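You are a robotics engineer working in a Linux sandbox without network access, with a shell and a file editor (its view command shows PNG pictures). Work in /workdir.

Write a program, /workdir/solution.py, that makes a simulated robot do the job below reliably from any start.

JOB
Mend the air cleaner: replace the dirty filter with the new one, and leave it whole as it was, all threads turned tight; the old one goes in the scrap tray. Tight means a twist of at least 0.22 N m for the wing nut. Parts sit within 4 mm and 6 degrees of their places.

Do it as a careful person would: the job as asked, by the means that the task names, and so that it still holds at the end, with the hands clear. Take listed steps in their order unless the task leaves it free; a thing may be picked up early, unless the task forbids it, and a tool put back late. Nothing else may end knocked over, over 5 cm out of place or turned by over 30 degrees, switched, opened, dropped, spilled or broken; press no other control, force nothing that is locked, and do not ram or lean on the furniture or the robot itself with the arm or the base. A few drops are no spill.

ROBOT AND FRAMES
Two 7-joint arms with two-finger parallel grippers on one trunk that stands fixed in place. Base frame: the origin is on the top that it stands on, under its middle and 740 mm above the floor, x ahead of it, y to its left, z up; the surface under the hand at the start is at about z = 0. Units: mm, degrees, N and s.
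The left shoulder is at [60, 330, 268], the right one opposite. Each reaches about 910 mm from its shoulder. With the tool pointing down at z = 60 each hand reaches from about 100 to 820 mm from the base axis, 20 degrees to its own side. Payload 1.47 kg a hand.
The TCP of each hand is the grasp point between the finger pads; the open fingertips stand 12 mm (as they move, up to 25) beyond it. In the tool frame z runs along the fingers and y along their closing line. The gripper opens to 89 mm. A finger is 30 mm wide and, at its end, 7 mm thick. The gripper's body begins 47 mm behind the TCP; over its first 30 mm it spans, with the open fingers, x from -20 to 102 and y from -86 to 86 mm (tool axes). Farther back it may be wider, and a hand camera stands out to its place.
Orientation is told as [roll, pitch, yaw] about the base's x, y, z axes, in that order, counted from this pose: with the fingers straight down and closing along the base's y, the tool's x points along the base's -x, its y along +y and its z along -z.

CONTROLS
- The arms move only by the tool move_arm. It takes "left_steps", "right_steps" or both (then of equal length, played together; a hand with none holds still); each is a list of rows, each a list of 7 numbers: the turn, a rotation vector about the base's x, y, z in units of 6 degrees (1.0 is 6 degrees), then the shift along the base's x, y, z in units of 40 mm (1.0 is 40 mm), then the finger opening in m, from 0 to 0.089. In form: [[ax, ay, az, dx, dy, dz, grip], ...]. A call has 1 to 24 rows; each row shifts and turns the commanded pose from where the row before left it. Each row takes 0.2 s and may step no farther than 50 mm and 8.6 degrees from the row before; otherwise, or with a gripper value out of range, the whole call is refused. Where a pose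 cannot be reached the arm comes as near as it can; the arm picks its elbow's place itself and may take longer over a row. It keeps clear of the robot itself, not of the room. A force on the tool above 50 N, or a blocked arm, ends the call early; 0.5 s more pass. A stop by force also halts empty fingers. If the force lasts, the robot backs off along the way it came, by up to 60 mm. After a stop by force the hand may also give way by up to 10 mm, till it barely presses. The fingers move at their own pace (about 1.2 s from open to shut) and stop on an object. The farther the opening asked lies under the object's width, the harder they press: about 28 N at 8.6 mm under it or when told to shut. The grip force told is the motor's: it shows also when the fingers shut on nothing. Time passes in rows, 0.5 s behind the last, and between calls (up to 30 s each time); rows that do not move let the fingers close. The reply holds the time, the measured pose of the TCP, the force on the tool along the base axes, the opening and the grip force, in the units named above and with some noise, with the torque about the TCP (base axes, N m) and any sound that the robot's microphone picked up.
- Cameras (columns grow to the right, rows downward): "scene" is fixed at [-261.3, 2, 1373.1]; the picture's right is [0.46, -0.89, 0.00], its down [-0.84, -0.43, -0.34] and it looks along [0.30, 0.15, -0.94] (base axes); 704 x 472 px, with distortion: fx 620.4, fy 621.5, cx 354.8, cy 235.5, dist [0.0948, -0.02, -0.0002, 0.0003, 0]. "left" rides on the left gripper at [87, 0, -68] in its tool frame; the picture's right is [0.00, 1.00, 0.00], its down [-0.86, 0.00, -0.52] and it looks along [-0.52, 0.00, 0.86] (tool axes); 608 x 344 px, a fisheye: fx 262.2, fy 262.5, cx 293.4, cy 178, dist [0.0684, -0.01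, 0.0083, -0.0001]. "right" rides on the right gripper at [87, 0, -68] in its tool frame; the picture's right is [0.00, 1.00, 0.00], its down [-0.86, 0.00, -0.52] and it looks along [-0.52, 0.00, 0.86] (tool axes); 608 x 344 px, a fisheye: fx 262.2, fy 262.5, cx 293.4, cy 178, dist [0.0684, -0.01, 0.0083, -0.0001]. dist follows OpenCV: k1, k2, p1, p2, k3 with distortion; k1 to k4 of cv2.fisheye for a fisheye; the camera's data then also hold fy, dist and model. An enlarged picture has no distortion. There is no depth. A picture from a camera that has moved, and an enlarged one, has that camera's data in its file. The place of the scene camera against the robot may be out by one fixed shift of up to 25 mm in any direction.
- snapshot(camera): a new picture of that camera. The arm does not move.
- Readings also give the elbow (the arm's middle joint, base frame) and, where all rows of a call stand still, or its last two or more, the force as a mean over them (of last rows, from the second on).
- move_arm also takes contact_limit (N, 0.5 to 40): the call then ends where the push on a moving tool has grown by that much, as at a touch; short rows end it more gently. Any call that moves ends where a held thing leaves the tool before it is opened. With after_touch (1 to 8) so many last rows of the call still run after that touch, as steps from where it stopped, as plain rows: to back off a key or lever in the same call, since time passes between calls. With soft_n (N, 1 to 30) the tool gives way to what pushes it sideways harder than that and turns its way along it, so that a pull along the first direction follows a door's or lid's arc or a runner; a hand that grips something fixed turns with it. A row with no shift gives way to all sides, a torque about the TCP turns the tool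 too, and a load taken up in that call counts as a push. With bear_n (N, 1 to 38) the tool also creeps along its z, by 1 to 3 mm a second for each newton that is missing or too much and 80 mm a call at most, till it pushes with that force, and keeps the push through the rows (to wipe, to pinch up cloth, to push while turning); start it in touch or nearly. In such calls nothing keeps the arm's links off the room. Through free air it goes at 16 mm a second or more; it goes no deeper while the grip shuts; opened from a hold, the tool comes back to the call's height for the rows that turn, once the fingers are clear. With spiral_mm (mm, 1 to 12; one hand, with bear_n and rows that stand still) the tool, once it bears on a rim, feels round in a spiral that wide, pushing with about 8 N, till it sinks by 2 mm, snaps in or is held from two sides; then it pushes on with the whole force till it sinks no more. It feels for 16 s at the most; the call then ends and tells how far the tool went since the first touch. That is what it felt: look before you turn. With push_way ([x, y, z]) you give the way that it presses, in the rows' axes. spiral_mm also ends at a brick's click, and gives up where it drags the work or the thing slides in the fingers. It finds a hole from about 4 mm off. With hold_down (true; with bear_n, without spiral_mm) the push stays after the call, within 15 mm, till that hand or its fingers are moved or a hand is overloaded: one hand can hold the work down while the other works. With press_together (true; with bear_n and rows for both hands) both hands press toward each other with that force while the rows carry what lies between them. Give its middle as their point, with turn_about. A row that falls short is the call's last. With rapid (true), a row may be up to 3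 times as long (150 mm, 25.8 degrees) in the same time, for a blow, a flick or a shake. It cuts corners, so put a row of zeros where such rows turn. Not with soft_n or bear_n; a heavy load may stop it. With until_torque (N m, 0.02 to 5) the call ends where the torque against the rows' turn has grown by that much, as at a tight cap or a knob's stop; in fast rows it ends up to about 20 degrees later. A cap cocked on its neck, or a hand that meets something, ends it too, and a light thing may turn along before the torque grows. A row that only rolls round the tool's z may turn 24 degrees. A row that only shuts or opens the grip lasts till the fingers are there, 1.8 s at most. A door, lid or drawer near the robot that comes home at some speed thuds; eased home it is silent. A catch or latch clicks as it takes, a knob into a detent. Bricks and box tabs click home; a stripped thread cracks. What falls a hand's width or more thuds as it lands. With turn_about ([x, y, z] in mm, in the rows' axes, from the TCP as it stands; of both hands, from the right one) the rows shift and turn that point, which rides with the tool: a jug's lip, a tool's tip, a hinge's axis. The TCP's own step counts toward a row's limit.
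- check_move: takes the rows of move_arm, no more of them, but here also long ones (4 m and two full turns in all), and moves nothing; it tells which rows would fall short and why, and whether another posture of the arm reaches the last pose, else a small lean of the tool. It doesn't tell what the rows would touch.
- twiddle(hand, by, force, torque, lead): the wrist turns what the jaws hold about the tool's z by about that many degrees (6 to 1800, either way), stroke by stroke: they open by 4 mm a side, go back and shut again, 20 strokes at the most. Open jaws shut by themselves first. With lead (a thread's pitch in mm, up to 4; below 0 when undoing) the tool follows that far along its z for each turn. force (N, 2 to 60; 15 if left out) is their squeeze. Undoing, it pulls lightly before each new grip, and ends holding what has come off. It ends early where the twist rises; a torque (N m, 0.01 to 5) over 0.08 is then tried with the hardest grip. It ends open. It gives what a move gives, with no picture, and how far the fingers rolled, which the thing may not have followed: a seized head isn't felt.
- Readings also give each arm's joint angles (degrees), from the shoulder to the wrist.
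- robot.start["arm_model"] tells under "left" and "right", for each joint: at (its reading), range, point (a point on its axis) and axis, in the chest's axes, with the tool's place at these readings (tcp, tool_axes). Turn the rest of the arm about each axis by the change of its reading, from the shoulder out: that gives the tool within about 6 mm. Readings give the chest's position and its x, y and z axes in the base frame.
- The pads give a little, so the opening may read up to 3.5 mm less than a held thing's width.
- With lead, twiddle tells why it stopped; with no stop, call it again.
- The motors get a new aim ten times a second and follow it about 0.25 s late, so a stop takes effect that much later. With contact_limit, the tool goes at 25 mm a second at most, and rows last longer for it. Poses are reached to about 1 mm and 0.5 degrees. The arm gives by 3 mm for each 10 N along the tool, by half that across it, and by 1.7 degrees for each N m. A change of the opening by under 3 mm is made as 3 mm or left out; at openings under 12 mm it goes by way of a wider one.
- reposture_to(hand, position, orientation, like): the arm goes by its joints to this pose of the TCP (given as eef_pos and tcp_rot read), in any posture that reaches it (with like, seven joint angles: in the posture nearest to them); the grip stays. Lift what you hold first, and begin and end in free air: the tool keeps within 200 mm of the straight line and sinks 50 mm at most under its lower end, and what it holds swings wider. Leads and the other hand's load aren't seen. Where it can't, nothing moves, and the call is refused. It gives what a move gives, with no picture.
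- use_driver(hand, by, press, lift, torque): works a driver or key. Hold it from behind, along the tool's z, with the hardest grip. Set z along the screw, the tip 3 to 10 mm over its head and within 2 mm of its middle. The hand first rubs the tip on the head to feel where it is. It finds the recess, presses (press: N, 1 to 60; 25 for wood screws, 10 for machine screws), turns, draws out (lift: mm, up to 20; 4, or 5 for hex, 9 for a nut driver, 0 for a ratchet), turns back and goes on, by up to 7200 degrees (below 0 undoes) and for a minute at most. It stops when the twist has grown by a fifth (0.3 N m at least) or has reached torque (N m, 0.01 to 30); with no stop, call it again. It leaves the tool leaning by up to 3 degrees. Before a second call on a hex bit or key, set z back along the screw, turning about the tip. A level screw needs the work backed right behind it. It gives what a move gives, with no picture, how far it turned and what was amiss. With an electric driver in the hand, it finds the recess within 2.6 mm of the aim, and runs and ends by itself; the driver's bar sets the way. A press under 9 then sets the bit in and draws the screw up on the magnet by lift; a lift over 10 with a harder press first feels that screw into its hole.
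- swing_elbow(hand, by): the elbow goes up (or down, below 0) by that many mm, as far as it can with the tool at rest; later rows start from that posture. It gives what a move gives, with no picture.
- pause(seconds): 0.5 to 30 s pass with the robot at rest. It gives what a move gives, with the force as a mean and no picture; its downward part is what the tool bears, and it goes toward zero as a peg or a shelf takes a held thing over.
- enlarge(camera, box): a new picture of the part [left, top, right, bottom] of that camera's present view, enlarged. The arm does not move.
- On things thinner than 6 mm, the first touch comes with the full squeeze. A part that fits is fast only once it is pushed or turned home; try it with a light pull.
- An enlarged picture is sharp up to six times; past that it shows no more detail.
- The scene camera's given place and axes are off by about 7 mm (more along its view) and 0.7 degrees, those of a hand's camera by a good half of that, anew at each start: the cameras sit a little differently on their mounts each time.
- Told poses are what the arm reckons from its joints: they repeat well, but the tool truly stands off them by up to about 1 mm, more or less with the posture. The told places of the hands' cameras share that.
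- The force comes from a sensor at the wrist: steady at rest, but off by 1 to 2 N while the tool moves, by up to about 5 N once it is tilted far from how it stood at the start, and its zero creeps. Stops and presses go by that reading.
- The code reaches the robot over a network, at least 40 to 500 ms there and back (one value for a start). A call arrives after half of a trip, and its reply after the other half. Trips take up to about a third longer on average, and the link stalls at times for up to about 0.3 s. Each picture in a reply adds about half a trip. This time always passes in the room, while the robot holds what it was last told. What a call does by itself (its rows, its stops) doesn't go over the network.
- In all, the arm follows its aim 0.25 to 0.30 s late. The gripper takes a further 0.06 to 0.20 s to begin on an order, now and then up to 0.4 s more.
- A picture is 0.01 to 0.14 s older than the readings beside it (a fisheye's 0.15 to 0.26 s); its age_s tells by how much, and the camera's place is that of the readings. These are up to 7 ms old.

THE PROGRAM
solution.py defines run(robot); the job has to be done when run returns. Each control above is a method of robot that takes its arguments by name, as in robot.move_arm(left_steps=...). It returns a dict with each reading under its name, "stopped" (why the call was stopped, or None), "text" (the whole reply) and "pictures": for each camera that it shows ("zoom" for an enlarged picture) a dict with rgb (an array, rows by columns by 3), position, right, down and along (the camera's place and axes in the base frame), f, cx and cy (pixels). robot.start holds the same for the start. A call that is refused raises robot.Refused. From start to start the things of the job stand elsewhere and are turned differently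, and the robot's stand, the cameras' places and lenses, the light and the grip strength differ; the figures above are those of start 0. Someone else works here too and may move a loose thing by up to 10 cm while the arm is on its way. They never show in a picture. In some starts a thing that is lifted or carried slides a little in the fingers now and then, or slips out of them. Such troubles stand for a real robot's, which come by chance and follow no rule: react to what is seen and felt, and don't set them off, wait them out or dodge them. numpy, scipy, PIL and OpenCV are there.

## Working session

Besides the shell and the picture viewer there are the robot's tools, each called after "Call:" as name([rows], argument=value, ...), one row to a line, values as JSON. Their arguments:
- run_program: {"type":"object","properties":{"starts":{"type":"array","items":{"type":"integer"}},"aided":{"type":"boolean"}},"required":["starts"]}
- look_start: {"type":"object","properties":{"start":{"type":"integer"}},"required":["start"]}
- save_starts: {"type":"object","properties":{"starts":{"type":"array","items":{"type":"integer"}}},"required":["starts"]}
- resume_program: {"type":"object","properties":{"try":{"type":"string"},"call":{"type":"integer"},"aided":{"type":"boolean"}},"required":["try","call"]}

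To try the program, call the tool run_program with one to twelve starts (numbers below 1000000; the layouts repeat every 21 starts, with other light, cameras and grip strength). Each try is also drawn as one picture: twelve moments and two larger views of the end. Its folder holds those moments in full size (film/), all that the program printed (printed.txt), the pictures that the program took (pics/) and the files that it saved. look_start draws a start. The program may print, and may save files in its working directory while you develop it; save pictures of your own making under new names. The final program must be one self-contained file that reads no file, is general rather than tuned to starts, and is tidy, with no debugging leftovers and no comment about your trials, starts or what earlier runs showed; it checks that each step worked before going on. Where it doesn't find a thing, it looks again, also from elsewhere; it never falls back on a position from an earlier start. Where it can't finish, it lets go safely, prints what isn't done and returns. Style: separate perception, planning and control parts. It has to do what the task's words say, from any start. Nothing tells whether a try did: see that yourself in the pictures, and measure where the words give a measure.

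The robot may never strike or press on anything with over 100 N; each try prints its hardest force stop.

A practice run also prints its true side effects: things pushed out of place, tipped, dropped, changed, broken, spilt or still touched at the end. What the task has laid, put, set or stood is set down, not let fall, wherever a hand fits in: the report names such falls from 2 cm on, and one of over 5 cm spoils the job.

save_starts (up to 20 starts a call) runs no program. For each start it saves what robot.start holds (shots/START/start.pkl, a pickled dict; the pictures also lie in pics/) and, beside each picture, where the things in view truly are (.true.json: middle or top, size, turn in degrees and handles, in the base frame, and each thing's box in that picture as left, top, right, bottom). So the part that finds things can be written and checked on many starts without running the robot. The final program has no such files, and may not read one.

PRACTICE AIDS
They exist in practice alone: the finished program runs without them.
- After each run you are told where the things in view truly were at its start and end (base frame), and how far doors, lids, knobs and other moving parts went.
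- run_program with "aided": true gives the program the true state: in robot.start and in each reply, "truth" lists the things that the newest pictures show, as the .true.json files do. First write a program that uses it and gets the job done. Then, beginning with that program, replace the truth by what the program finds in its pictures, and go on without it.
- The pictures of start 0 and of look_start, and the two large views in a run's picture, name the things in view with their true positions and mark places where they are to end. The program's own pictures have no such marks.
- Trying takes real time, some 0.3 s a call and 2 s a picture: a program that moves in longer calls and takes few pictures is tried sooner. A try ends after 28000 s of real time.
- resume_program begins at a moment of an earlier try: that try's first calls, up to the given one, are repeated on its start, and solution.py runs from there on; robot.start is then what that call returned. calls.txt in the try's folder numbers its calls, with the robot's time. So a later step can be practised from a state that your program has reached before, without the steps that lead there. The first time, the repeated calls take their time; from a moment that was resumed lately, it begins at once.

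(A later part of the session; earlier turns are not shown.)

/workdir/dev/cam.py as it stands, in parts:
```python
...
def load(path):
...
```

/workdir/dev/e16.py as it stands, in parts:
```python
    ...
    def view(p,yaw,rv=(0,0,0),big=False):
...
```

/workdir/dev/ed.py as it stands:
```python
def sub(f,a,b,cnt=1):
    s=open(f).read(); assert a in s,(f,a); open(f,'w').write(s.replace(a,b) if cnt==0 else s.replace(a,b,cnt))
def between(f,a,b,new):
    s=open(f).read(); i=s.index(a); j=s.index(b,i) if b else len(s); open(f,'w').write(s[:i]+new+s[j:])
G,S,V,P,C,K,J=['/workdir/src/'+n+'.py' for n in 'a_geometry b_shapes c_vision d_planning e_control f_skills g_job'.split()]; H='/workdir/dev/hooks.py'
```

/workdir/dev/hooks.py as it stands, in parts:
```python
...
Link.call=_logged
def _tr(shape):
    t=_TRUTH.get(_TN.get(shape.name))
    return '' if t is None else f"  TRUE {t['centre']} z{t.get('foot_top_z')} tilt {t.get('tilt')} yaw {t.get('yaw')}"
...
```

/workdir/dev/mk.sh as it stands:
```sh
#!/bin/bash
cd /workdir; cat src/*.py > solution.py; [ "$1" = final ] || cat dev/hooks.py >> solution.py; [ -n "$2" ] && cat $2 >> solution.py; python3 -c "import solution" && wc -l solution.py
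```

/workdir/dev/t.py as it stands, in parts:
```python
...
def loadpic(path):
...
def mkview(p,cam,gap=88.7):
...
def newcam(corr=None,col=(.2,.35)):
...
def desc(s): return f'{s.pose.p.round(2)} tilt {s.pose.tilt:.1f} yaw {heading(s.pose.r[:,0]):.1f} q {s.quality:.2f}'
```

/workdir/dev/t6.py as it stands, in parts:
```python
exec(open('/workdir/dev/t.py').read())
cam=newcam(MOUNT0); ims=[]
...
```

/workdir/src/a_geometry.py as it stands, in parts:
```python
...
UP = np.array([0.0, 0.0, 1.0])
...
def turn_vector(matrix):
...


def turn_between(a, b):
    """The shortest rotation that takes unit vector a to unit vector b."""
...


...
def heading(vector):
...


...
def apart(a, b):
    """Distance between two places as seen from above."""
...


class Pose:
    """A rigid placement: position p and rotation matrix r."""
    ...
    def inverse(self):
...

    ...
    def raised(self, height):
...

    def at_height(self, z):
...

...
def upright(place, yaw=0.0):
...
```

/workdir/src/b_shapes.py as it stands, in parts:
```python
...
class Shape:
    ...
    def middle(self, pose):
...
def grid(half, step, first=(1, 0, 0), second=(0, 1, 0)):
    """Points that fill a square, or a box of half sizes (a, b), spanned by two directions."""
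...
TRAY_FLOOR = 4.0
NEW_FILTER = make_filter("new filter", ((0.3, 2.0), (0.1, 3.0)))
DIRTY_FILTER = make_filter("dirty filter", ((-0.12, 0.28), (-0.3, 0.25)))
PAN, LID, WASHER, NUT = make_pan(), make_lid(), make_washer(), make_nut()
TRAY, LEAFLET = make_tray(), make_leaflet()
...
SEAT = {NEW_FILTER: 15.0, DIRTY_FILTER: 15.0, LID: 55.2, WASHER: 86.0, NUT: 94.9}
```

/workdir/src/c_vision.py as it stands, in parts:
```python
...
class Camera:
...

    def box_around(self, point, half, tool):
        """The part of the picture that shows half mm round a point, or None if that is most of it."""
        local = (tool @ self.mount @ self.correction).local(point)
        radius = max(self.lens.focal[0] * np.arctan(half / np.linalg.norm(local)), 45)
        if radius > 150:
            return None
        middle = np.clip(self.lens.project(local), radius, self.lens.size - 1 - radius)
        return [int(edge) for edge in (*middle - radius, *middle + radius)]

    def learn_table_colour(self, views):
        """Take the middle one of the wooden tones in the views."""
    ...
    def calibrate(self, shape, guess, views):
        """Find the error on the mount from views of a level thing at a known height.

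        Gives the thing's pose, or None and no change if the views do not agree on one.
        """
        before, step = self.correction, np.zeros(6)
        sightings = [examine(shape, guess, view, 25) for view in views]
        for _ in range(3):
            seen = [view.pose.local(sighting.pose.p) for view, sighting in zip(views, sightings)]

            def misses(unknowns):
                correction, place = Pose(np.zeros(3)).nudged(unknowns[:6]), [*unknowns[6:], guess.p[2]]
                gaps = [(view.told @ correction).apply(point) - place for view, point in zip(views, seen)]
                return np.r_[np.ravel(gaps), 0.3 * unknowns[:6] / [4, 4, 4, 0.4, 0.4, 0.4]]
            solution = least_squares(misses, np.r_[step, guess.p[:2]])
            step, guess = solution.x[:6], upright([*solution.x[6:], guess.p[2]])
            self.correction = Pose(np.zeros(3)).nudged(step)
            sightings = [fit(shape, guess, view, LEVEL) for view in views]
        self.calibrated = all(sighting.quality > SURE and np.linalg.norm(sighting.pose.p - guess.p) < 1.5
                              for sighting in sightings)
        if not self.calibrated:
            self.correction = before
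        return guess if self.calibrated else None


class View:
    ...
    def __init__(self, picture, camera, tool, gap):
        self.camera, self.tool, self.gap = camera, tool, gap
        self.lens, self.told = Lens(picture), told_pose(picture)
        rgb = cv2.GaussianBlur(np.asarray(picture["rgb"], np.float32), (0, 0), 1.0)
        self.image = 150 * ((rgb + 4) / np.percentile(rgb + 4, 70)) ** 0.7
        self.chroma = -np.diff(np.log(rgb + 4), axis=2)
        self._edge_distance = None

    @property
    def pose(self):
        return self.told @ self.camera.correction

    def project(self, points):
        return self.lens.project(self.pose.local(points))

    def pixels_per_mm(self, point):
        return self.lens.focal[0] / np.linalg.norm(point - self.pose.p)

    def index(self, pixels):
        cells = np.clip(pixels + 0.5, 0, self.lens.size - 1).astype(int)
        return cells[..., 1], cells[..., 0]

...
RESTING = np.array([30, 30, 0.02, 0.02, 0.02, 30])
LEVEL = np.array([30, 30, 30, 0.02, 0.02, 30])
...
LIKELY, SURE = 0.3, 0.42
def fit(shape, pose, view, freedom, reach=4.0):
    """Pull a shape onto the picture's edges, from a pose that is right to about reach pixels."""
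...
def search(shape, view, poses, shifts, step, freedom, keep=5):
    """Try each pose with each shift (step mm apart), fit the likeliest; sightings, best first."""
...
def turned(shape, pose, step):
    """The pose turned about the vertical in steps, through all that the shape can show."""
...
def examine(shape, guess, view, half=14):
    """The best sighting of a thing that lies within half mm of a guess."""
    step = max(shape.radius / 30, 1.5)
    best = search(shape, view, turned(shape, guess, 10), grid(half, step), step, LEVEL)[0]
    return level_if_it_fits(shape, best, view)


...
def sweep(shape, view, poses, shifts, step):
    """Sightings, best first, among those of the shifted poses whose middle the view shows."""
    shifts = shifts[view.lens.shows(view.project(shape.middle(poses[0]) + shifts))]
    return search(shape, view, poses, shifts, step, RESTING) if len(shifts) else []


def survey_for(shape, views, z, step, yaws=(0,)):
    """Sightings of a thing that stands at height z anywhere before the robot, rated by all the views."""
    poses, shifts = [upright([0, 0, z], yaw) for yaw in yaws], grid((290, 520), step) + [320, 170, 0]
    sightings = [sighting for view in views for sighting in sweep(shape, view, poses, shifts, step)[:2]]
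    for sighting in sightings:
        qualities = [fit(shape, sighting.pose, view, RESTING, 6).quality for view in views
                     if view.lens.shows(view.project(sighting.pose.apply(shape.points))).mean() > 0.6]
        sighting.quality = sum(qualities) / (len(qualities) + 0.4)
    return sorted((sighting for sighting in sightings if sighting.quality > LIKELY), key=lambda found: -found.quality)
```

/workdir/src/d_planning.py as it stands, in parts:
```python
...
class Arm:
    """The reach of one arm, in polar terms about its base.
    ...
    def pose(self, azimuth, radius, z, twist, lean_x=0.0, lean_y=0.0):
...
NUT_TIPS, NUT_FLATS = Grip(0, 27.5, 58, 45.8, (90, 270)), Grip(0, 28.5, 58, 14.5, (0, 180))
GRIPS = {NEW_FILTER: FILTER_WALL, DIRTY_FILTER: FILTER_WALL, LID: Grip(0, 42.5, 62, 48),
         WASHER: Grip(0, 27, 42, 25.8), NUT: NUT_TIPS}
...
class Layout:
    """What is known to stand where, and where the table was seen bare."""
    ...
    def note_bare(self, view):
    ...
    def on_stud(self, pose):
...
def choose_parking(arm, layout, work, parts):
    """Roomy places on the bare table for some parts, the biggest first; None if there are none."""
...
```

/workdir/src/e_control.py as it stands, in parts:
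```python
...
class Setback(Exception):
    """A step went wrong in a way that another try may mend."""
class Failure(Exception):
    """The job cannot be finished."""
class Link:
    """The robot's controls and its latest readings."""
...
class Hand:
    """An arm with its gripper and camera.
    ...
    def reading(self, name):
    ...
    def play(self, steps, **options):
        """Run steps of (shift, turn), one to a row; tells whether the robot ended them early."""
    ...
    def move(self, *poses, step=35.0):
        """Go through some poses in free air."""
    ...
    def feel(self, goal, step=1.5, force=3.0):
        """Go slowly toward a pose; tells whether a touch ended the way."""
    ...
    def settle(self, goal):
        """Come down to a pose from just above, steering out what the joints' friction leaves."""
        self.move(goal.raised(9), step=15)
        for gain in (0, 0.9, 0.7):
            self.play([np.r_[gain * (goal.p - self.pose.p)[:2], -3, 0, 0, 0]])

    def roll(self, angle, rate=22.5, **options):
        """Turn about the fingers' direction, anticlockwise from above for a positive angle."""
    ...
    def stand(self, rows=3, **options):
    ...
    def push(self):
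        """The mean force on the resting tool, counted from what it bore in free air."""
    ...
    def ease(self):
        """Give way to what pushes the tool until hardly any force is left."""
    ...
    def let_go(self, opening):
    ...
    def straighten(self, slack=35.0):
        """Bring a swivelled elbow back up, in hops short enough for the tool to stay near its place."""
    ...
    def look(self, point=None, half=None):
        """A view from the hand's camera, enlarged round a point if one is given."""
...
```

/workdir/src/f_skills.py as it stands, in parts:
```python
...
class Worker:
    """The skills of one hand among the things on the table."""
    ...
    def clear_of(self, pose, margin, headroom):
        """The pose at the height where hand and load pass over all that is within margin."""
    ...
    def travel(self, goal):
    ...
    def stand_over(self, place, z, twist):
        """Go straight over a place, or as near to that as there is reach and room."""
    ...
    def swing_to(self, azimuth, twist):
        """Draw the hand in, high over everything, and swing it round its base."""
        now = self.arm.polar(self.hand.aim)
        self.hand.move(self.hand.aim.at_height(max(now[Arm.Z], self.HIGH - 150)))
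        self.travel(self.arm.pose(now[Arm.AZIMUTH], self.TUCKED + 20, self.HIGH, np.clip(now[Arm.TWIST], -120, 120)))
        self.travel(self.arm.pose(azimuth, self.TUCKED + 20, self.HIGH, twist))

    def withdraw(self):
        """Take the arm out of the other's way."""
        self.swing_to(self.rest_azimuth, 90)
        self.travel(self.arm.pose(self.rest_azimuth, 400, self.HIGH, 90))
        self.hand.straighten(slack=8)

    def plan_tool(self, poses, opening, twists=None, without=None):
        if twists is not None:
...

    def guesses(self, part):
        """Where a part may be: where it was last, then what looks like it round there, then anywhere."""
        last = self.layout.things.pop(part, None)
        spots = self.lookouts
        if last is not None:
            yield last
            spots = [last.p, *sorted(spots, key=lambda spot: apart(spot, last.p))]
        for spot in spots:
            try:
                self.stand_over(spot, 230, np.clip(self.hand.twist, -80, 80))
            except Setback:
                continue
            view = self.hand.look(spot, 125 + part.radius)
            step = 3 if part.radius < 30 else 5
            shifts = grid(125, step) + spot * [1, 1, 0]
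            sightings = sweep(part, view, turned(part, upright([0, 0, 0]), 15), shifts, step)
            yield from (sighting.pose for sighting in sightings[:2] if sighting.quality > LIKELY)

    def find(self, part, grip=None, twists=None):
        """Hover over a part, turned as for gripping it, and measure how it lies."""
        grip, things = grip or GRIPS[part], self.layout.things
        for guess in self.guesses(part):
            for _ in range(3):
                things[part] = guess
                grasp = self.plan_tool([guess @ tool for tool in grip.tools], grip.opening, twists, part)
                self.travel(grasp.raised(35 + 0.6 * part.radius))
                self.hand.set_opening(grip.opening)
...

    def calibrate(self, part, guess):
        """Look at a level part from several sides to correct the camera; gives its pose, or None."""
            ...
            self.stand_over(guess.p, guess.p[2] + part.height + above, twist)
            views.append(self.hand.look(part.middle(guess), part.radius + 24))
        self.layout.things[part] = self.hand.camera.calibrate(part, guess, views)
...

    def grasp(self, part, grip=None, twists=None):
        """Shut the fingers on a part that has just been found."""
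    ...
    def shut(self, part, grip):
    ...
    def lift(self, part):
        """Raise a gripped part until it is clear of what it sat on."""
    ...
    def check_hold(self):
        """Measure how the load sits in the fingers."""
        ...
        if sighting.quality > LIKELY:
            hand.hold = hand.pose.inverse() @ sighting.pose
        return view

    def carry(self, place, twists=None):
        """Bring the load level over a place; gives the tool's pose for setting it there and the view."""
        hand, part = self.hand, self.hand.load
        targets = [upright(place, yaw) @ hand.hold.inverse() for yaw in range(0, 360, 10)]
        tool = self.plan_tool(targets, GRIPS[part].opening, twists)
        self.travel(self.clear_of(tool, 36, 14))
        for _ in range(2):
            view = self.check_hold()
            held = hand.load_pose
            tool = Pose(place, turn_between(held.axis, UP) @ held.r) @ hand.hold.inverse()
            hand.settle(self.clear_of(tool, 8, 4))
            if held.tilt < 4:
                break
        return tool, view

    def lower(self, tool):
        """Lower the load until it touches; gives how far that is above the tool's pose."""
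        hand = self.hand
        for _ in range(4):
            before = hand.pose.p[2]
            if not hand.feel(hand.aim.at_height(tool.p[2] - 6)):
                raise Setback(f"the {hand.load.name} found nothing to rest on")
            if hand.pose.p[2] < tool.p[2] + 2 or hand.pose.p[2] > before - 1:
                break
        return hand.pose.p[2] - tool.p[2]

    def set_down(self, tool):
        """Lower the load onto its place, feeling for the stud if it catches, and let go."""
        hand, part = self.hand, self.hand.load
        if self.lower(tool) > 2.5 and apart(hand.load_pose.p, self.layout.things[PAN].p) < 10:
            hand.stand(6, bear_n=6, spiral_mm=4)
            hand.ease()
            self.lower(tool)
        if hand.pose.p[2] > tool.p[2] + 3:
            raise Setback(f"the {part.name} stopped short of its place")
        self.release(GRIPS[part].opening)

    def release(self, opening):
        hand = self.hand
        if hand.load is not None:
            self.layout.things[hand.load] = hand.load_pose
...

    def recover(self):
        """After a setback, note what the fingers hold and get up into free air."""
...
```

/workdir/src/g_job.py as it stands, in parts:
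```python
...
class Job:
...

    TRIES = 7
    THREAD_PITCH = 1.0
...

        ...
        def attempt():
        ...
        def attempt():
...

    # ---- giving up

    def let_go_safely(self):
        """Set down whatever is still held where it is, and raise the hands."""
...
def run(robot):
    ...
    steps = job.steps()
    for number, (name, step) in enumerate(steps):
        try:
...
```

```bash
cd /workdir; cat > /tmp/e.py <<'E'
exec(open('/workdir/dev/ed.py').read())
# calibration
sub(V,"sightings = [examine(shape, guess, view, 25) for view in views]","sightings = [examine(shape, guess, view, 25) for view in views]")
sub(V,"0.3 * unknowns[:6] / [4, 4, 4, 0.4, 0.4, 0.4]]","0.2 * unknowns[:6] / [5, 5, 10, 0.5, 0.5, 0.5]]")
sub(V,"""    best = search(shape, view, turned(shape, guess, 10), grid(half, step), step, LEVEL)[0]
""","""    poses = [pose.raised(height) for pose in turned(shape, guess, 10) for height in view.camera.height_errors]
    best = search(shape, view, poses, grid(half, step), step, LEVEL)[0]
""")
sub(V,"""    def box_around(self""","""    @property
    def height_errors(self):
        \"\"\"By how much things may seem too high or too low.\"\"\"
        return (0,) if self.calibrated else range(-24, 25, 8)

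    def box_around(self""")
sub(V,"""    return search(shape, view, poses, shifts, step, RESTING) if len(shifts) else []""",
"""    return search(shape, view, poses, shifts, step, view.camera.on_a_top) if len(shifts) else []""")
sub(V,"fit(shape, sighting.pose, view, RESTING, 6)","fit(shape, sighting.pose, view, view.camera.on_a_top, 6)")
sub(V,"""    def box_around(self""","""    @property
    def on_a_top(self):
        \"\"\"The freedom of a fit for a thing that stands at a known height.\"\"\"
        return RESTING if self.calibrated else LEVEL

    def box_around(self""")
E
python3 /tmp/e.py; cat > dev/t7.py <<'E'
exec(open('/workdir/dev/t.py').read())
import sys
def shifted(p,d):
    p=dict(p); ax=np.column_stack([p['right'],p['down'],p['along']]); 
    return p
for run,wide,nums,base in (('022_start1',(14,18,22,26),(32,36,40,44),(1.6,3.6,-12.8)),('022_start0',(14,18,22,26),(32,36,40,44),(-2,-1.3,4.8))):
  fs=sorted(glob.glob(f'/workdir/runs/{run}/pics/0*_*.png'))[3:11]
  pics=[loadpic(f[:-4]) for f in fs]; print([os.path.basename(f) for f in fs])
  for err in (base,(8,-8,-24),(-8,8,24),(10,10,0)):
    cam=newcam(col=(.18,.26) if '1' in run[-1] else (.19,.33))
    cam.correction=Pose(np.subtract(base,err))
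    ws=[mkview(p,cam) for p in pics[:4]]; vs=[mkview(p,cam) for p in pics[4:]]
    t=time.time(); ss=survey_for(LID,ws,55.2,5)
    print(err,[desc(s) for s in ss[:3]],round(time.time()-t,1))
    t=time.time(); p=cam.calibrate(LID,upright(ss[0].pose.p).at_height(55.2),vs); print('   ',p and p.p,cam.correction.p,turn_vector(cam.correction.r),round(time.time()-t,1), p and [(fit(LID,p,v,LEVEL).pose.p-p.p).round(1).tolist() for v in vs])
E
python3 dev/t7.py
```

```text
['014_right.png', '018_right.png', '022_right.png', '026_right.png', '032_zoom.png', '036_zoom.png', '040_zoom.png', '044_zoom.png']
(1.6, 3.6, -12.8) ['[153.6  171.3   45.02] tilt 0.0 yaw 0.6 q 0.58', '[160.09 169.2   43.95] tilt 0.0 yaw -2.4 q 0.57', '[166.59 145.18  57.52] tilt 0.0 yaw -2.8 q 0.37'] 2.2
    [156.24 169.44  55.2 ] [  1.73   3.59 -12.28] [0.13 0.12 0.04] 1.2 [[-0.1, -0.0, -0.1], [0.1, -0.1, -0.1], [-0.2, -0.0, 0.2], [0.1, 0.1, -0.1]]
(8, -8, -24) ['[165.12 185.39  40.34] tilt 0.0 yaw -1.7 q 0.45', '[137.9  177.63  41.44] tilt 0.0 yaw 0.4 q 0.44', '[174.12 174.87  50.79] tilt 0.0 yaw 2.8 q 0.43'] 2.1
    None [-6.4 11.6 11.2] [0. 0. 0.] 1.3 None
(-8, 8, 24) ['[176.3  161.94  74.09] tilt 0.0 yaw 0.6 q 0.45', '[171.69 170.35  50.02] tilt 0.0 yaw -4.1 q 0.44', '[152.41 145.91  73.01] tilt 0.0 yaw -3.3 q 0.43'] 2.2
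    None [  9.6  -4.4 -36.8] [0. 0. 0.] 1.3 None
(10, 10, 0) ['[169.45 157.98  51.51] tilt 0.0 yaw -2.1 q 0.45', '[165.57 179.84  52.51] tilt 0.0 yaw 1.5 q 0.44', '[179.36 145.91  63.39] tilt 0.0 yaw 2.9 q 0.43'] 2.2
    [156.23 169.44  55.2 ] [  1.73   3.59 -12.28] [0.13 0.12 0.04] 1.3 [[-0.1, -0.0, -0.1], [0.2, -0.1, -0.1], [-0.1, -0.0, 0.2], [0.1, 0.1, -0.1]]
['014_right.png', '018_right.png', '022_right.png', '026_right.png', '032_zoom.png', '036_zoom.png', '040_zoom.png', '044_zoom.png']
(-2, -1.3, 4.8) ['[157.17 166.63  63.85] tilt 0.0 yaw -1.3 q 0.53', '[157.63 165.97  64.42] tilt 0.0 yaw -0.0 q 0.53', '[165.65 167.21  58.24] tilt 0.0 yaw -2.0 q 0.53'] 2.1
    [157.56 168.84  55.2 ] [-2.13 -1.03  4.8 ] [0.31 0.03 0.06] 1.3 [[-0.0, 0.0, 0.1], [0.1, -0.0, -0.1], [-0.1, -0.0, -0.1], [0.0, 0.0, 0.1]]
(8, -8, -24) ['[138.4  176.84  40.41] tilt 0.0 yaw 1.6 q 0.40', '[165.47 188.    42.86] tilt 0.0 yaw -1.5 q 0.40', '[166.1  160.11  68.27] tilt 0.0 yaw 4.5 q 0.36'] 2.0
    None [-10.    6.7  28.8] [0. 0. 0.] 1.3 None
(-8, 8, 24) ['[176.97 161.05  72.96] tilt 0.0 yaw 1.1 q 0.40', '[176.99 161.02  72.97] tilt 0.0 yaw 1.4 q 0.40', '[152.65 148.31  75.34] tilt 0.0 yaw -1.0 q 0.39'] 2.0
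    None [  6.   -9.3 -19.2] [0. 0. 0.] 1.2 None
(10, 10, 0) ['[166.18 178.97  51.53] tilt 0.0 yaw -1.8 q 0.53', '[169.8  160.44  53.98] tilt 0.0 yaw -1.7 q 0.52', '[185.96 158.88  62.11] tilt 0.0 yaw 3.7 q 0.42'] 2.1
    [157.56 168.84  55.2 ] [-2.12 -1.02  4.8 ] [0.31 0.03 0.05] 1.3 [[-0.0, 0.0, 0.1], [0.1, -0.0, -0.1], [-0.1, -0.0, -0.1], [0.0, 0.0, 0.1]]
```

```bash
cd /workdir; cat > /tmp/e.py <<'E'
exec(open('/workdir/dev/ed.py').read())
sub(V,"examine(shape, guess, view, 25)","examine(shape, guess, view, 45)")
sub(V,"range(-24, 25, 8)","range(-30, 31, 6)")
sub(K,"views.append(self.hand.look(part.middle(guess), part.radius + 24))","views.append(self.hand.look(part.middle(guess), part.radius + 35))")
E
python3 /tmp/e.py; python3 dev/t7.py | grep -v png
```

```text
(1.6, 3.6, -12.8) ['[153.6  171.3   45.02] tilt 0.0 yaw 0.6 q 0.58', '[160.09 169.2   43.95] tilt 0.0 yaw -2.4 q 0.57', '[166.59 145.18  57.52] tilt 0.0 yaw -2.8 q 0.37'] 2.2
    [156.23 169.44  55.2 ] [  1.73   3.59 -12.28] [0.13 0.12 0.04] 1.5 [[-0.1, -0.0, -0.1], [0.1, -0.1, -0.1], [-0.2, -0.0, 0.2], [0.1, 0.1, -0.1]]
(8, -8, -24) ['[165.12 185.39  40.34] tilt 0.0 yaw -1.7 q 0.45', '[137.9  177.63  41.44] tilt 0.0 yaw 0.4 q 0.44', '[174.12 174.87  50.79] tilt 0.0 yaw 2.8 q 0.43'] 2.0
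    [156.23 169.44  55.2 ] [  1.73   3.59 -12.28] [0.13 0.12 0.04] 1.5 [[-0.1, -0.0, -0.1], [0.2, -0.1, -0.1], [-0.2, -0.0, 0.2], [0.1, 0.1, -0.1]]
(-8, 8, 24) ['[176.3  161.94  74.09] tilt 0.0 yaw 0.6 q 0.45', '[171.69 170.35  50.02] tilt 0.0 yaw -4.1 q 0.44', '[152.41 145.91  73.01] tilt 0.0 yaw -3.3 q 0.43'] 2.2
    [156.23 169.44  55.2 ] [  1.73   3.59 -12.28] [0.13 0.12 0.04] 1.5 [[-0.1, -0.0, -0.1], [0.1, -0.1, -0.1], [-0.2, -0.0, 0.2], [0.1, 0.1, -0.1]]
(10, 10, 0) ['[169.45 157.98  51.51] tilt 0.0 yaw -2.1 q 0.45', '[165.57 179.84  52.51] tilt 0.0 yaw 1.5 q 0.44', '[179.36 145.91  63.39] tilt 0.0 yaw 2.9 q 0.43'] 2.2
    [156.23 169.44  55.2 ] [  1.73   3.59 -12.28] [0.13 0.12 0.04] 1.5 [[-0.1, -0.0, -0.1], [0.2, -0.1, -0.1], [-0.2, -0.0, 0.2], [0.1, 0.1, -0.1]]
(-2, -1.3, 4.8) ['[157.17 166.63  63.85] tilt 0.0 yaw -1.3 q 0.53', '[157.63 165.97  64.42] tilt 0.0 yaw -0.0 q 0.53', '[165.65 167.21  58.24] tilt 0.0 yaw -2.0 q 0.53'] 2.3
    [157.56 168.84  55.2 ] [-2.13 -1.03  4.8 ] [0.31 0.03 0.06] 1.7 [[-0.0, 0.0, 0.1], [0.1, -0.0, -0.1], [-0.1, -0.0, -0.1], [0.0, 0.0, 0.1]]
(8, -8, -24) ['[138.4  176.84  40.41] tilt 0.0 yaw 1.6 q 0.40', '[165.47 188.    42.86] tilt 0.0 yaw -1.5 q 0.40', '[166.1  160.11  68.27] tilt 0.0 yaw 4.5 q 0.36'] 2.2
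    [157.56 168.84  55.2 ] [-2.13 -1.03  4.8 ] [0.31 0.03 0.06] 1.8 [[-0.0, 0.0, 0.1], [0.1, -0.0, -0.1], [-0.1, -0.0, -0.1], [0.0, 0.0, 0.1]]
(-8, 8, 24) ['[176.97 161.05  72.96] tilt 0.0 yaw 1.1 q 0.40', '[176.99 161.02  72.97] tilt 0.0 yaw 1.4 q 0.40', '[152.65 148.31  75.34] tilt 0.0 yaw -1.0 q 0.39'] 2.3
    [157.56 168.84  55.2 ] [-2.13 -1.03  4.8 ] [0.31 0.03 0.06] 1.7 [[-0.0, 0.0, 0.1], [0.1, -0.0, -0.1], [-0.1, -0.0, -0.1], [0.0, 0.0, 0.1]]
(10, 10, 0) ['[166.18 178.97  51.53] tilt 0.0 yaw -1.8 q 0.53', '[169.8  160.44  53.98] tilt 0.0 yaw -1.7 q 0.52', '[185.96 158.88  62.11] tilt 0.0 yaw 3.7 q 0.42'] 2.3
    [157.56 168.84  55.2 ] [-2.13 -1.02  4.8 ] [0.31 0.03 0.05] 1.8 [[-0.0, 0.0, 0.1], [0.1, -0.0, -0.1], [-0.1, -0.0, -0.1], [0.0, 0.0, 0.1]]
```

```bash
cd /workdir; cat > /tmp/e.py <<'E'
exec(open('/workdir/dev/ed.py').read())
sub(C,"for gain in (0, 0.9, 0.7):","for gain in (0, 0.5, 0.5):")
between(K,"    def guesses(self, part):","    def find(self, part","""    def guesses(self, shape):
        \"\"\"Where a thing may be: where it was last, then what looks like it round there, then anywhere.\"\"\"
        last = self.layout.things.pop(shape, None)
        spots = self.lookouts
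        if last is not None:
            yield last
            spots = [last.p, *sorted(spots, key=lambda spot: apart(spot, last.p))]
        for spot in spots:
            try:
                self.stand_over(spot, 230, np.clip(self.hand.twist, -80, 80))
            except Setback:
                continue
            view = self.hand.look(spot, 125 + shape.radius)
            step = 3 if shape.radius < 30 else 5
            shifts = grid(125, step) + spot * [1, 1, 0]
            sightings = sweep(shape, view, turned(shape, upright([0, 0, 0]), 15), shifts, step)
            yield from (sighting.pose for sighting in sightings[:2] if sighting.quality > LIKELY)

    def locate(self, shape):
        \"\"\"Measure from high above where a thing that is not to be gripped stands now.\"\"\"
        for guess in self.guesses(shape):
            self.layout.things[shape] = guess
            self.stand_over(guess.p, guess.p[2] + shape.height + 170, np.clip(self.hand.twist, -80, 80))
            sighting = examine(shape, guess, self.hand.look(shape.middle(guess), shape.radius + 24))
            if sighting.quality > SURE:
                self.layout.things[shape] = sighting.pose
                return sighting.pose
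            del self.layout.things[shape]
        raise Failure(f"the {shape.name} is nowhere to be seen")

""")
between(K,"    def carry(self, place","    def release(self","""    def carry(self, place, twists=None):
        \"\"\"Bring the load level over a place; gives the tool's pose for setting it there.\"\"\"
        hand, part = self.hand, self.hand.load
        targets = [upright(place, yaw) @ hand.hold.inverse() for yaw in range(0, 360, 10)]
        tool = self.plan_tool(targets, GRIPS[part].opening, twists)
        self.travel(self.clear_of(tool, 36, 14))
        for _ in range(2):
            held = self.check_hold()
            tool = Pose(place, turn_between(held.axis, UP) @ held.r) @ hand.hold.inverse()
            hand.settle(self.clear_of(tool, 8, 4))
            if held.tilt < 4:
                break
        return tool

    def lower(self, tool):
        \"\"\"Lower the load until it touches; gives how far that is above the tool's pose.\"\"\"
        hand = self.hand
        for _ in range(4):
            before = hand.pose.p[2]
            if not hand.feel(hand.aim.at_height(tool.p[2] - 6)):
                raise Setback(f"the {hand.load.name} found nothing to rest on")
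            if hand.pose.p[2] < tool.p[2] + 2 or hand.pose.p[2] > before - 1:
                break
        return hand.pose.p[2] - tool.p[2]

    def set_down(self, place):
        \"\"\"Set the load on a place and let go.

        A load that stops too high has either slid in the fingers or caught on the stud.
        \"\"\"
        hand, part = self.hand, self.hand.load
        tool = self.carry(place)
        if self.lower(tool) > 2.5 and self.check_hold().p[2] > place[2] + 2.5:
            if apart(place, self.layout.things[PAN].p) < 10:
                hand.stand(6, bear_n=6, spiral_mm=4)
                hand.ease()
            if self.lower(tool.raised(place[2] - (tool @ hand.hold).p[2])) > 3:
                raise Setback(f"the {part.name} stopped short of its place")
        self.release(GRIPS[part].opening)

""")
sub(K,"""        \"\"\"Measure how the load sits in the fingers.\"\"\"""","""        \"\"\"Measure how the load sits in the fingers; gives its pose.\"\"\"""")
sub(K,"""            hand.hold = hand.pose.inverse() @ sighting.pose
        return view""","""            hand.hold = hand.pose.inverse() @ sighting.pose
        return hand.load_pose""")
between(J,"    TRIES = 7","    # ---- giving up",'''    TRIES = 8
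    THREAD_PITCH = 1.0
    STROKE = (-80.0, 100.0)
    TIGHT = 0.45

    def __init__(self, robot):
        link = Link(robot)
        left, right = Hand(link, "left"), Hand(link, "right")
        self.layout = Layout([left.arm.base, right.arm.base, link.readings["chest position"]])
        self.left = Worker(left, self.layout, (-50, 100), rest_azimuth=140)
        self.right = Worker(right, self.layout, (-5, 90), rest_azimuth=5)
        self.parking = None

    def steps(self):
        """Each step's name, the hand that does it and an attempt that tells whether it is done."""
        left, right = self.left, self.right
        return [("draw the left hand back", left, left.withdraw),
                ("find the things", right, self.survey),
                ("take off the wing nut", right, lambda: self.park(NUT)),
                ("take off the washer", right, lambda: self.park(WASHER)),
                ("take off the lid", right, lambda: self.park(LID)),
                ("put the dirty filter in the scrap tray", right, self.scrap_filter),
                ("make room for the left hand", right, right.withdraw),
                ("find the new filter", left, self.find_new_filter),
                ("put the new filter in", left, lambda: self.seat(left, NEW_FILTER, 5)),
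                ("take the left hand away", left, left.withdraw),
                ("see that the new filter is seated", right, lambda: self.seat(right, NEW_FILTER)),
                ("put the lid back", right, lambda: self.seat(right, LID)),
                ("put the washer back", right, lambda: self.seat(right, WASHER)),
                ("screw the wing nut tight", right, self.fit_nut),
                ("see that the air cleaner is whole", right, self.inspect),
                ("take the right hand away", right, right.withdraw)]

    def persist(self, worker, attempt):
        """Repeat an attempt until it reports success."""
        trouble = "a part would not stay as it was put"
        for _ in range(self.TRIES):
            try:
                if attempt():
                    return
            except Setback as setback:
                trouble = str(setback)
                print(f"  {trouble}; trying again")
                worker.recover()
        raise Failure(trouble)

    def place_of(self, part):
        return self.layout.things[PAN].p + SEAT[part] * UP

    # ---- finding the things

    def survey(self):
        right, views = self.right, []
        for lookout in ((50, 426), (20, 400), (70, 380)):
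            right.hand.move(right.hand.aim.at_height(Worker.HIGH))
            for twist in (130, 40, -50, -135):
                right.travel(right.arm.pose(*lookout, Worker.HIGH, twist))
                views.append(right.hand.look())
            right.hand.camera.learn_table_colour(views)
            if self.find_cleaner(views) and self.find_surroundings(views):
                return True
        if not self.parking or TRAY not in self.layout.things:
            raise Failure("the air cleaner, the scrap tray or room for the parts was not seen")
        return True

    def find_cleaner(self, views):
        things = self.layout.things
        for sighting in [] if PAN in things else survey_for(LID, views, SEAT[LID], 5)[:2]:
            if self.right.calibrate(LID, sighting.pose.at_height(SEAT[LID])):
                things[PAN] = things[LID].at_height(0)
                things.update({part: upright(self.place_of(part)) for part in (DIRTY_FILTER, WASHER, NUT)})
                break
        return PAN in things

    def find_surroundings(self, views):
        layout = self.layout
        for view in views:
            layout.note_bare(view)
        for shape, step, yaws in ((NEW_FILTER, 5, [0]), (TRAY, 9, range(0, 90, 6)), (LEAFLET, 13, range(-40, 41, 5))):
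            for sighting in [] if shape in layout.things else survey_for(shape, views, 0, step, yaws)[:1]:
                layout.things[shape] = sighting.pose
        self.parking = choose_parking(self.right.arm, layout, layout.things[PAN].p, (LID, NUT, WASHER))
        return self.parking and TRAY in layout.things and LEAFLET in layout.things

    def find_new_filter(self):
        left = self.left
        left.swing_to(45, 90)
        left.hand.camera.learn_table_colour([left.hand.look()])
        return left.calibrate(NEW_FILTER, upright(left.find(NEW_FILTER).p).at_height(0))

    # ---- moving the parts

    def take(self, worker, part):
        if part is NUT and self.layout.on_stud(self.layout.things[NUT]):
            self.unscrew()
        else:
            worker.grasp(part)
        worker.lift(part)

    def bring(self, worker, part, place, slack):
        """Tell whether a part stands level within slack mm of a place; if not, put it there."""
        if worker.hand.load is None:
            pose = worker.find(part)
            if apart(pose.p, place) < slack and abs(pose.p[2] - place[2]) < 2.5 and pose.tilt < 4:
                return True
            self.take(worker, part)
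        worker.set_down(place)
        return False

    def park(self, part):
        return self.bring(self.right, part, self.parking[part], 110 if self.off_cleaner(part) else 40)

    def off_cleaner(self, part):
        return False

    def seat(self, worker, part, slack=2.5):
        return self.bring(worker, part, self.place_of(part), slack)

    def scrap_filter(self):
        return self.bring(self.right, DIRTY_FILTER, self.right.locate(TRAY).at_height(TRAY_FLOOR).p, 25)

    def inspect(self):
        for part, slack in ((LID, 2.5), (NUT, 3.5)):
            pose = self.right.locate(part) if part is LID else self.right.find(part)
            if np.linalg.norm(pose.p - self.place_of(part)) > slack or pose.tilt > 4:
                raise Setback(f"the {part.name} does not sit as it should")
        return True

    # ---- the wing nut

    def grip_on_stud(self, grip, twists):
        """Take the nut that has just been found on the stud; gives its pose in the tool's frame."""
        things, hand = self.layout.things, self.right.hand
        things[NUT] = upright(things[PAN].p + things[NUT].p[2] * UP, heading(things[NUT].r[:, 0]))
        self.right.grasp(NUT, grip, twists)
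        hand.ease()
        return hand.pose.inverse() @ things[NUT]

    def regrip(self, half_turn):
        """Open, turn back by half a turn and take the wing tips again, following the thread's rise."""
        hand = self.right.hand
        hand.let_go(NUT_TIPS.opening)
        hand.roll(-half_turn)
        upright_again = 0.5 * turn_vector(turn_between(hand.pose.axis, -UP))
        hand.play([np.r_[UP * self.THREAD_PITCH * half_turn / 360, upright_again]])
        self.right.shut(NUT, NUT_TIPS)

    def thread_holds(self):
        """Pull lightly at the gripped nut."""
        hand = self.right.hand
        pull = np.r_[UP * (2.4 + hand.GIVE[2] * hand.push()[2]), 0, 0, 0]
        hand.play([pull])
        holds = hand.push()[2] < -1.5
        hand.play([-pull])
        return holds

    def unscrew(self):
        """Undo the nut that has just been found on the stud, and keep it in the fingers."""
        right, hand, (low, high) = self.right, self.right.hand, self.STROKE
        if self.layout.things[NUT].p[2] < SEAT[NUT] + 3:
            self.grip_on_stud(NUT_FLATS, (-115, 65))
            hand.roll(80, rate=6)
            right.release(NUT_FLATS.opening)
            right.find(NUT, twists=self.STROKE)
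        hold = self.grip_on_stud(NUT_TIPS, self.STROKE)
        for _ in range(40):
            hand.roll(high - hand.twist, rate=18)
            self.layout.things[NUT] = hand.pose @ hold
            if abs(hand.gap - NUT_TIPS.gap) > 3:
                raise Setback("the fingers slipped off the wings")
            if not self.thread_holds():
                return
            self.regrip(high - low)
        raise Setback("the wing nut does not come off")

    def start_thread(self):
        """Press the gripped nut lightly on the stud and turn it until the thread has taken."""
        hand, (low, high) = self.right.hand, self.STROKE
        for _ in range(5):
            if self.thread_holds():
                return
            if hand.twist < low + 20:
                self.regrip(low - high)
            hand.stand(6, bear_n=5, soft_n=1)
            hand.roll(low - hand.twist, rate=15, bear_n=5, soft_n=1)
            hand.ease()
        raise Setback("the thread does not take")

    def spin_down(self, hold):
        """Run the gripped nut down until it meets the washer, and let go."""
        hand, (low, high) = self.right.hand, self.STROKE
        for _ in range(40):
            if hand.twist < low + 20:
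                self.regrip(low - high)
                hand.ease()
            met = hand.roll(low - hand.twist, rate=15, until_torque=0.12)
            self.layout.things[NUT] = hand.pose @ hold
            if met or abs(hand.gap - NUT_TIPS.gap) > 3:
                break
        self.right.release(NUT_TIPS.opening)

    def tighten(self):
        """Turn the nut by its flats; tells whether it then withstands the torque of a tight nut."""
        hand = self.right.hand
        self.grip_on_stud(NUT_FLATS, (-30, 150))
        for _ in range(30):
            if hand.roll(-18, rate=1.5, until_torque=self.TIGHT):
                hand.roll(-1)
            hand.stand()
            torque = hand.reading("wrist_torque")[2]
            if torque >= self.TIGHT or hand.twist < -130:
                break
        hand.roll(4)
        self.right.release(NUT_FLATS.opening)
        print(f"  the wing nut takes {torque:.2f} N m")
        return torque >= self.TIGHT

    def fit_nut(self):
        right, hand = self.right, self.right.hand
        if hand.load is None and self.layout.on_stud(right.find(NUT)):
            hold = self.grip_on_stud(NUT_TIPS, self.STROKE)
        else:
            if hand.load is None:
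                self.take(right, NUT)
            right.lower(right.carry(self.place_of(NUT), twists=(self.STROKE[1] - 10, self.STROKE[1] + 1)))
            hold = hand.hold
        self.start_thread()
        self.spin_down(hold)
        return self.layout.on_stud(right.find(NUT)) and self.tighten()

''')
sub(J,"""        return self.bring(self.right, part, self.parking[part], 110 if self.off_cleaner(part) else 40)

    def off_cleaner(self, part):
        return False
""","""        return self.bring(self.right, part, self.parking[part], 40)
""")
between(J,"    for number, (name, step)",None,'''    for number, (name, worker, attempt) in enumerate(steps):
        try:
            job.persist(worker, attempt)
        except (Failure, Setback) as reason:
            job.let_go_safely()
            print(f"Stopped, because {reason}. Not done: " + "; ".join(step[0] for step in steps[number:]) + ".")
            return
        print(f"Done: {name}.")
''')
sub(K,"""        self.hand.straighten(slack=8)
""","""        self.hand.straighten(slack=8)
        return True
""")
sub(K,"max(now[Arm.Z], self.HIGH - 150)","max(now[Arm.Z], self.HIGH - 150 if PAN in self.layout.things else self.HIGH)")
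sub(H,"""def _tr(shape):""","""_play=Hand.play
def _play2(self,steps,**o):
    r=_play(self,steps,**o); print('      #   aim-pose',(self.aim.p-self.pose.p).round(1).tolist()); return r
Hand.play=_play2
def _tr(shape):""")
sub(H,"""        opts={k""","""        extra=extra.split('| ',1)[1] if '| ' in extra else '' if 'joints allow' in extra else extra
        opts={k""")
E
python3 /tmp/e.py; dev/mk.sh; grep -n "HIGH" src/*.py
```

```text
1450 solution.py
src/f_skills.py:8:    TUCKED, HIGH = 240.0, 400.0
src/f_skills.py:35:        self.hand.move(self.hand.aim.at_height(max(now[Arm.Z], self.HIGH - 150 if PAN in self.layout.things else self.HIGH)))
src/f_skills.py:36:        self.travel(self.arm.pose(now[Arm.AZIMUTH], self.TUCKED + 20, self.HIGH, np.clip(now[Arm.TWIST], -120, 120)))
src/f_skills.py:37:        self.travel(self.arm.pose(azimuth, self.TUCKED + 20, self.HIGH, twist))
src/f_skills.py:42:        self.travel(self.arm.pose(self.rest_azimuth, 400, self.HIGH, 90))
src/g_job.py:62:            right.hand.move(right.hand.aim.at_height(Worker.HIGH))
src/g_job.py:64:                right.travel(right.arm.pose(*lookout, Worker.HIGH, twist))
```

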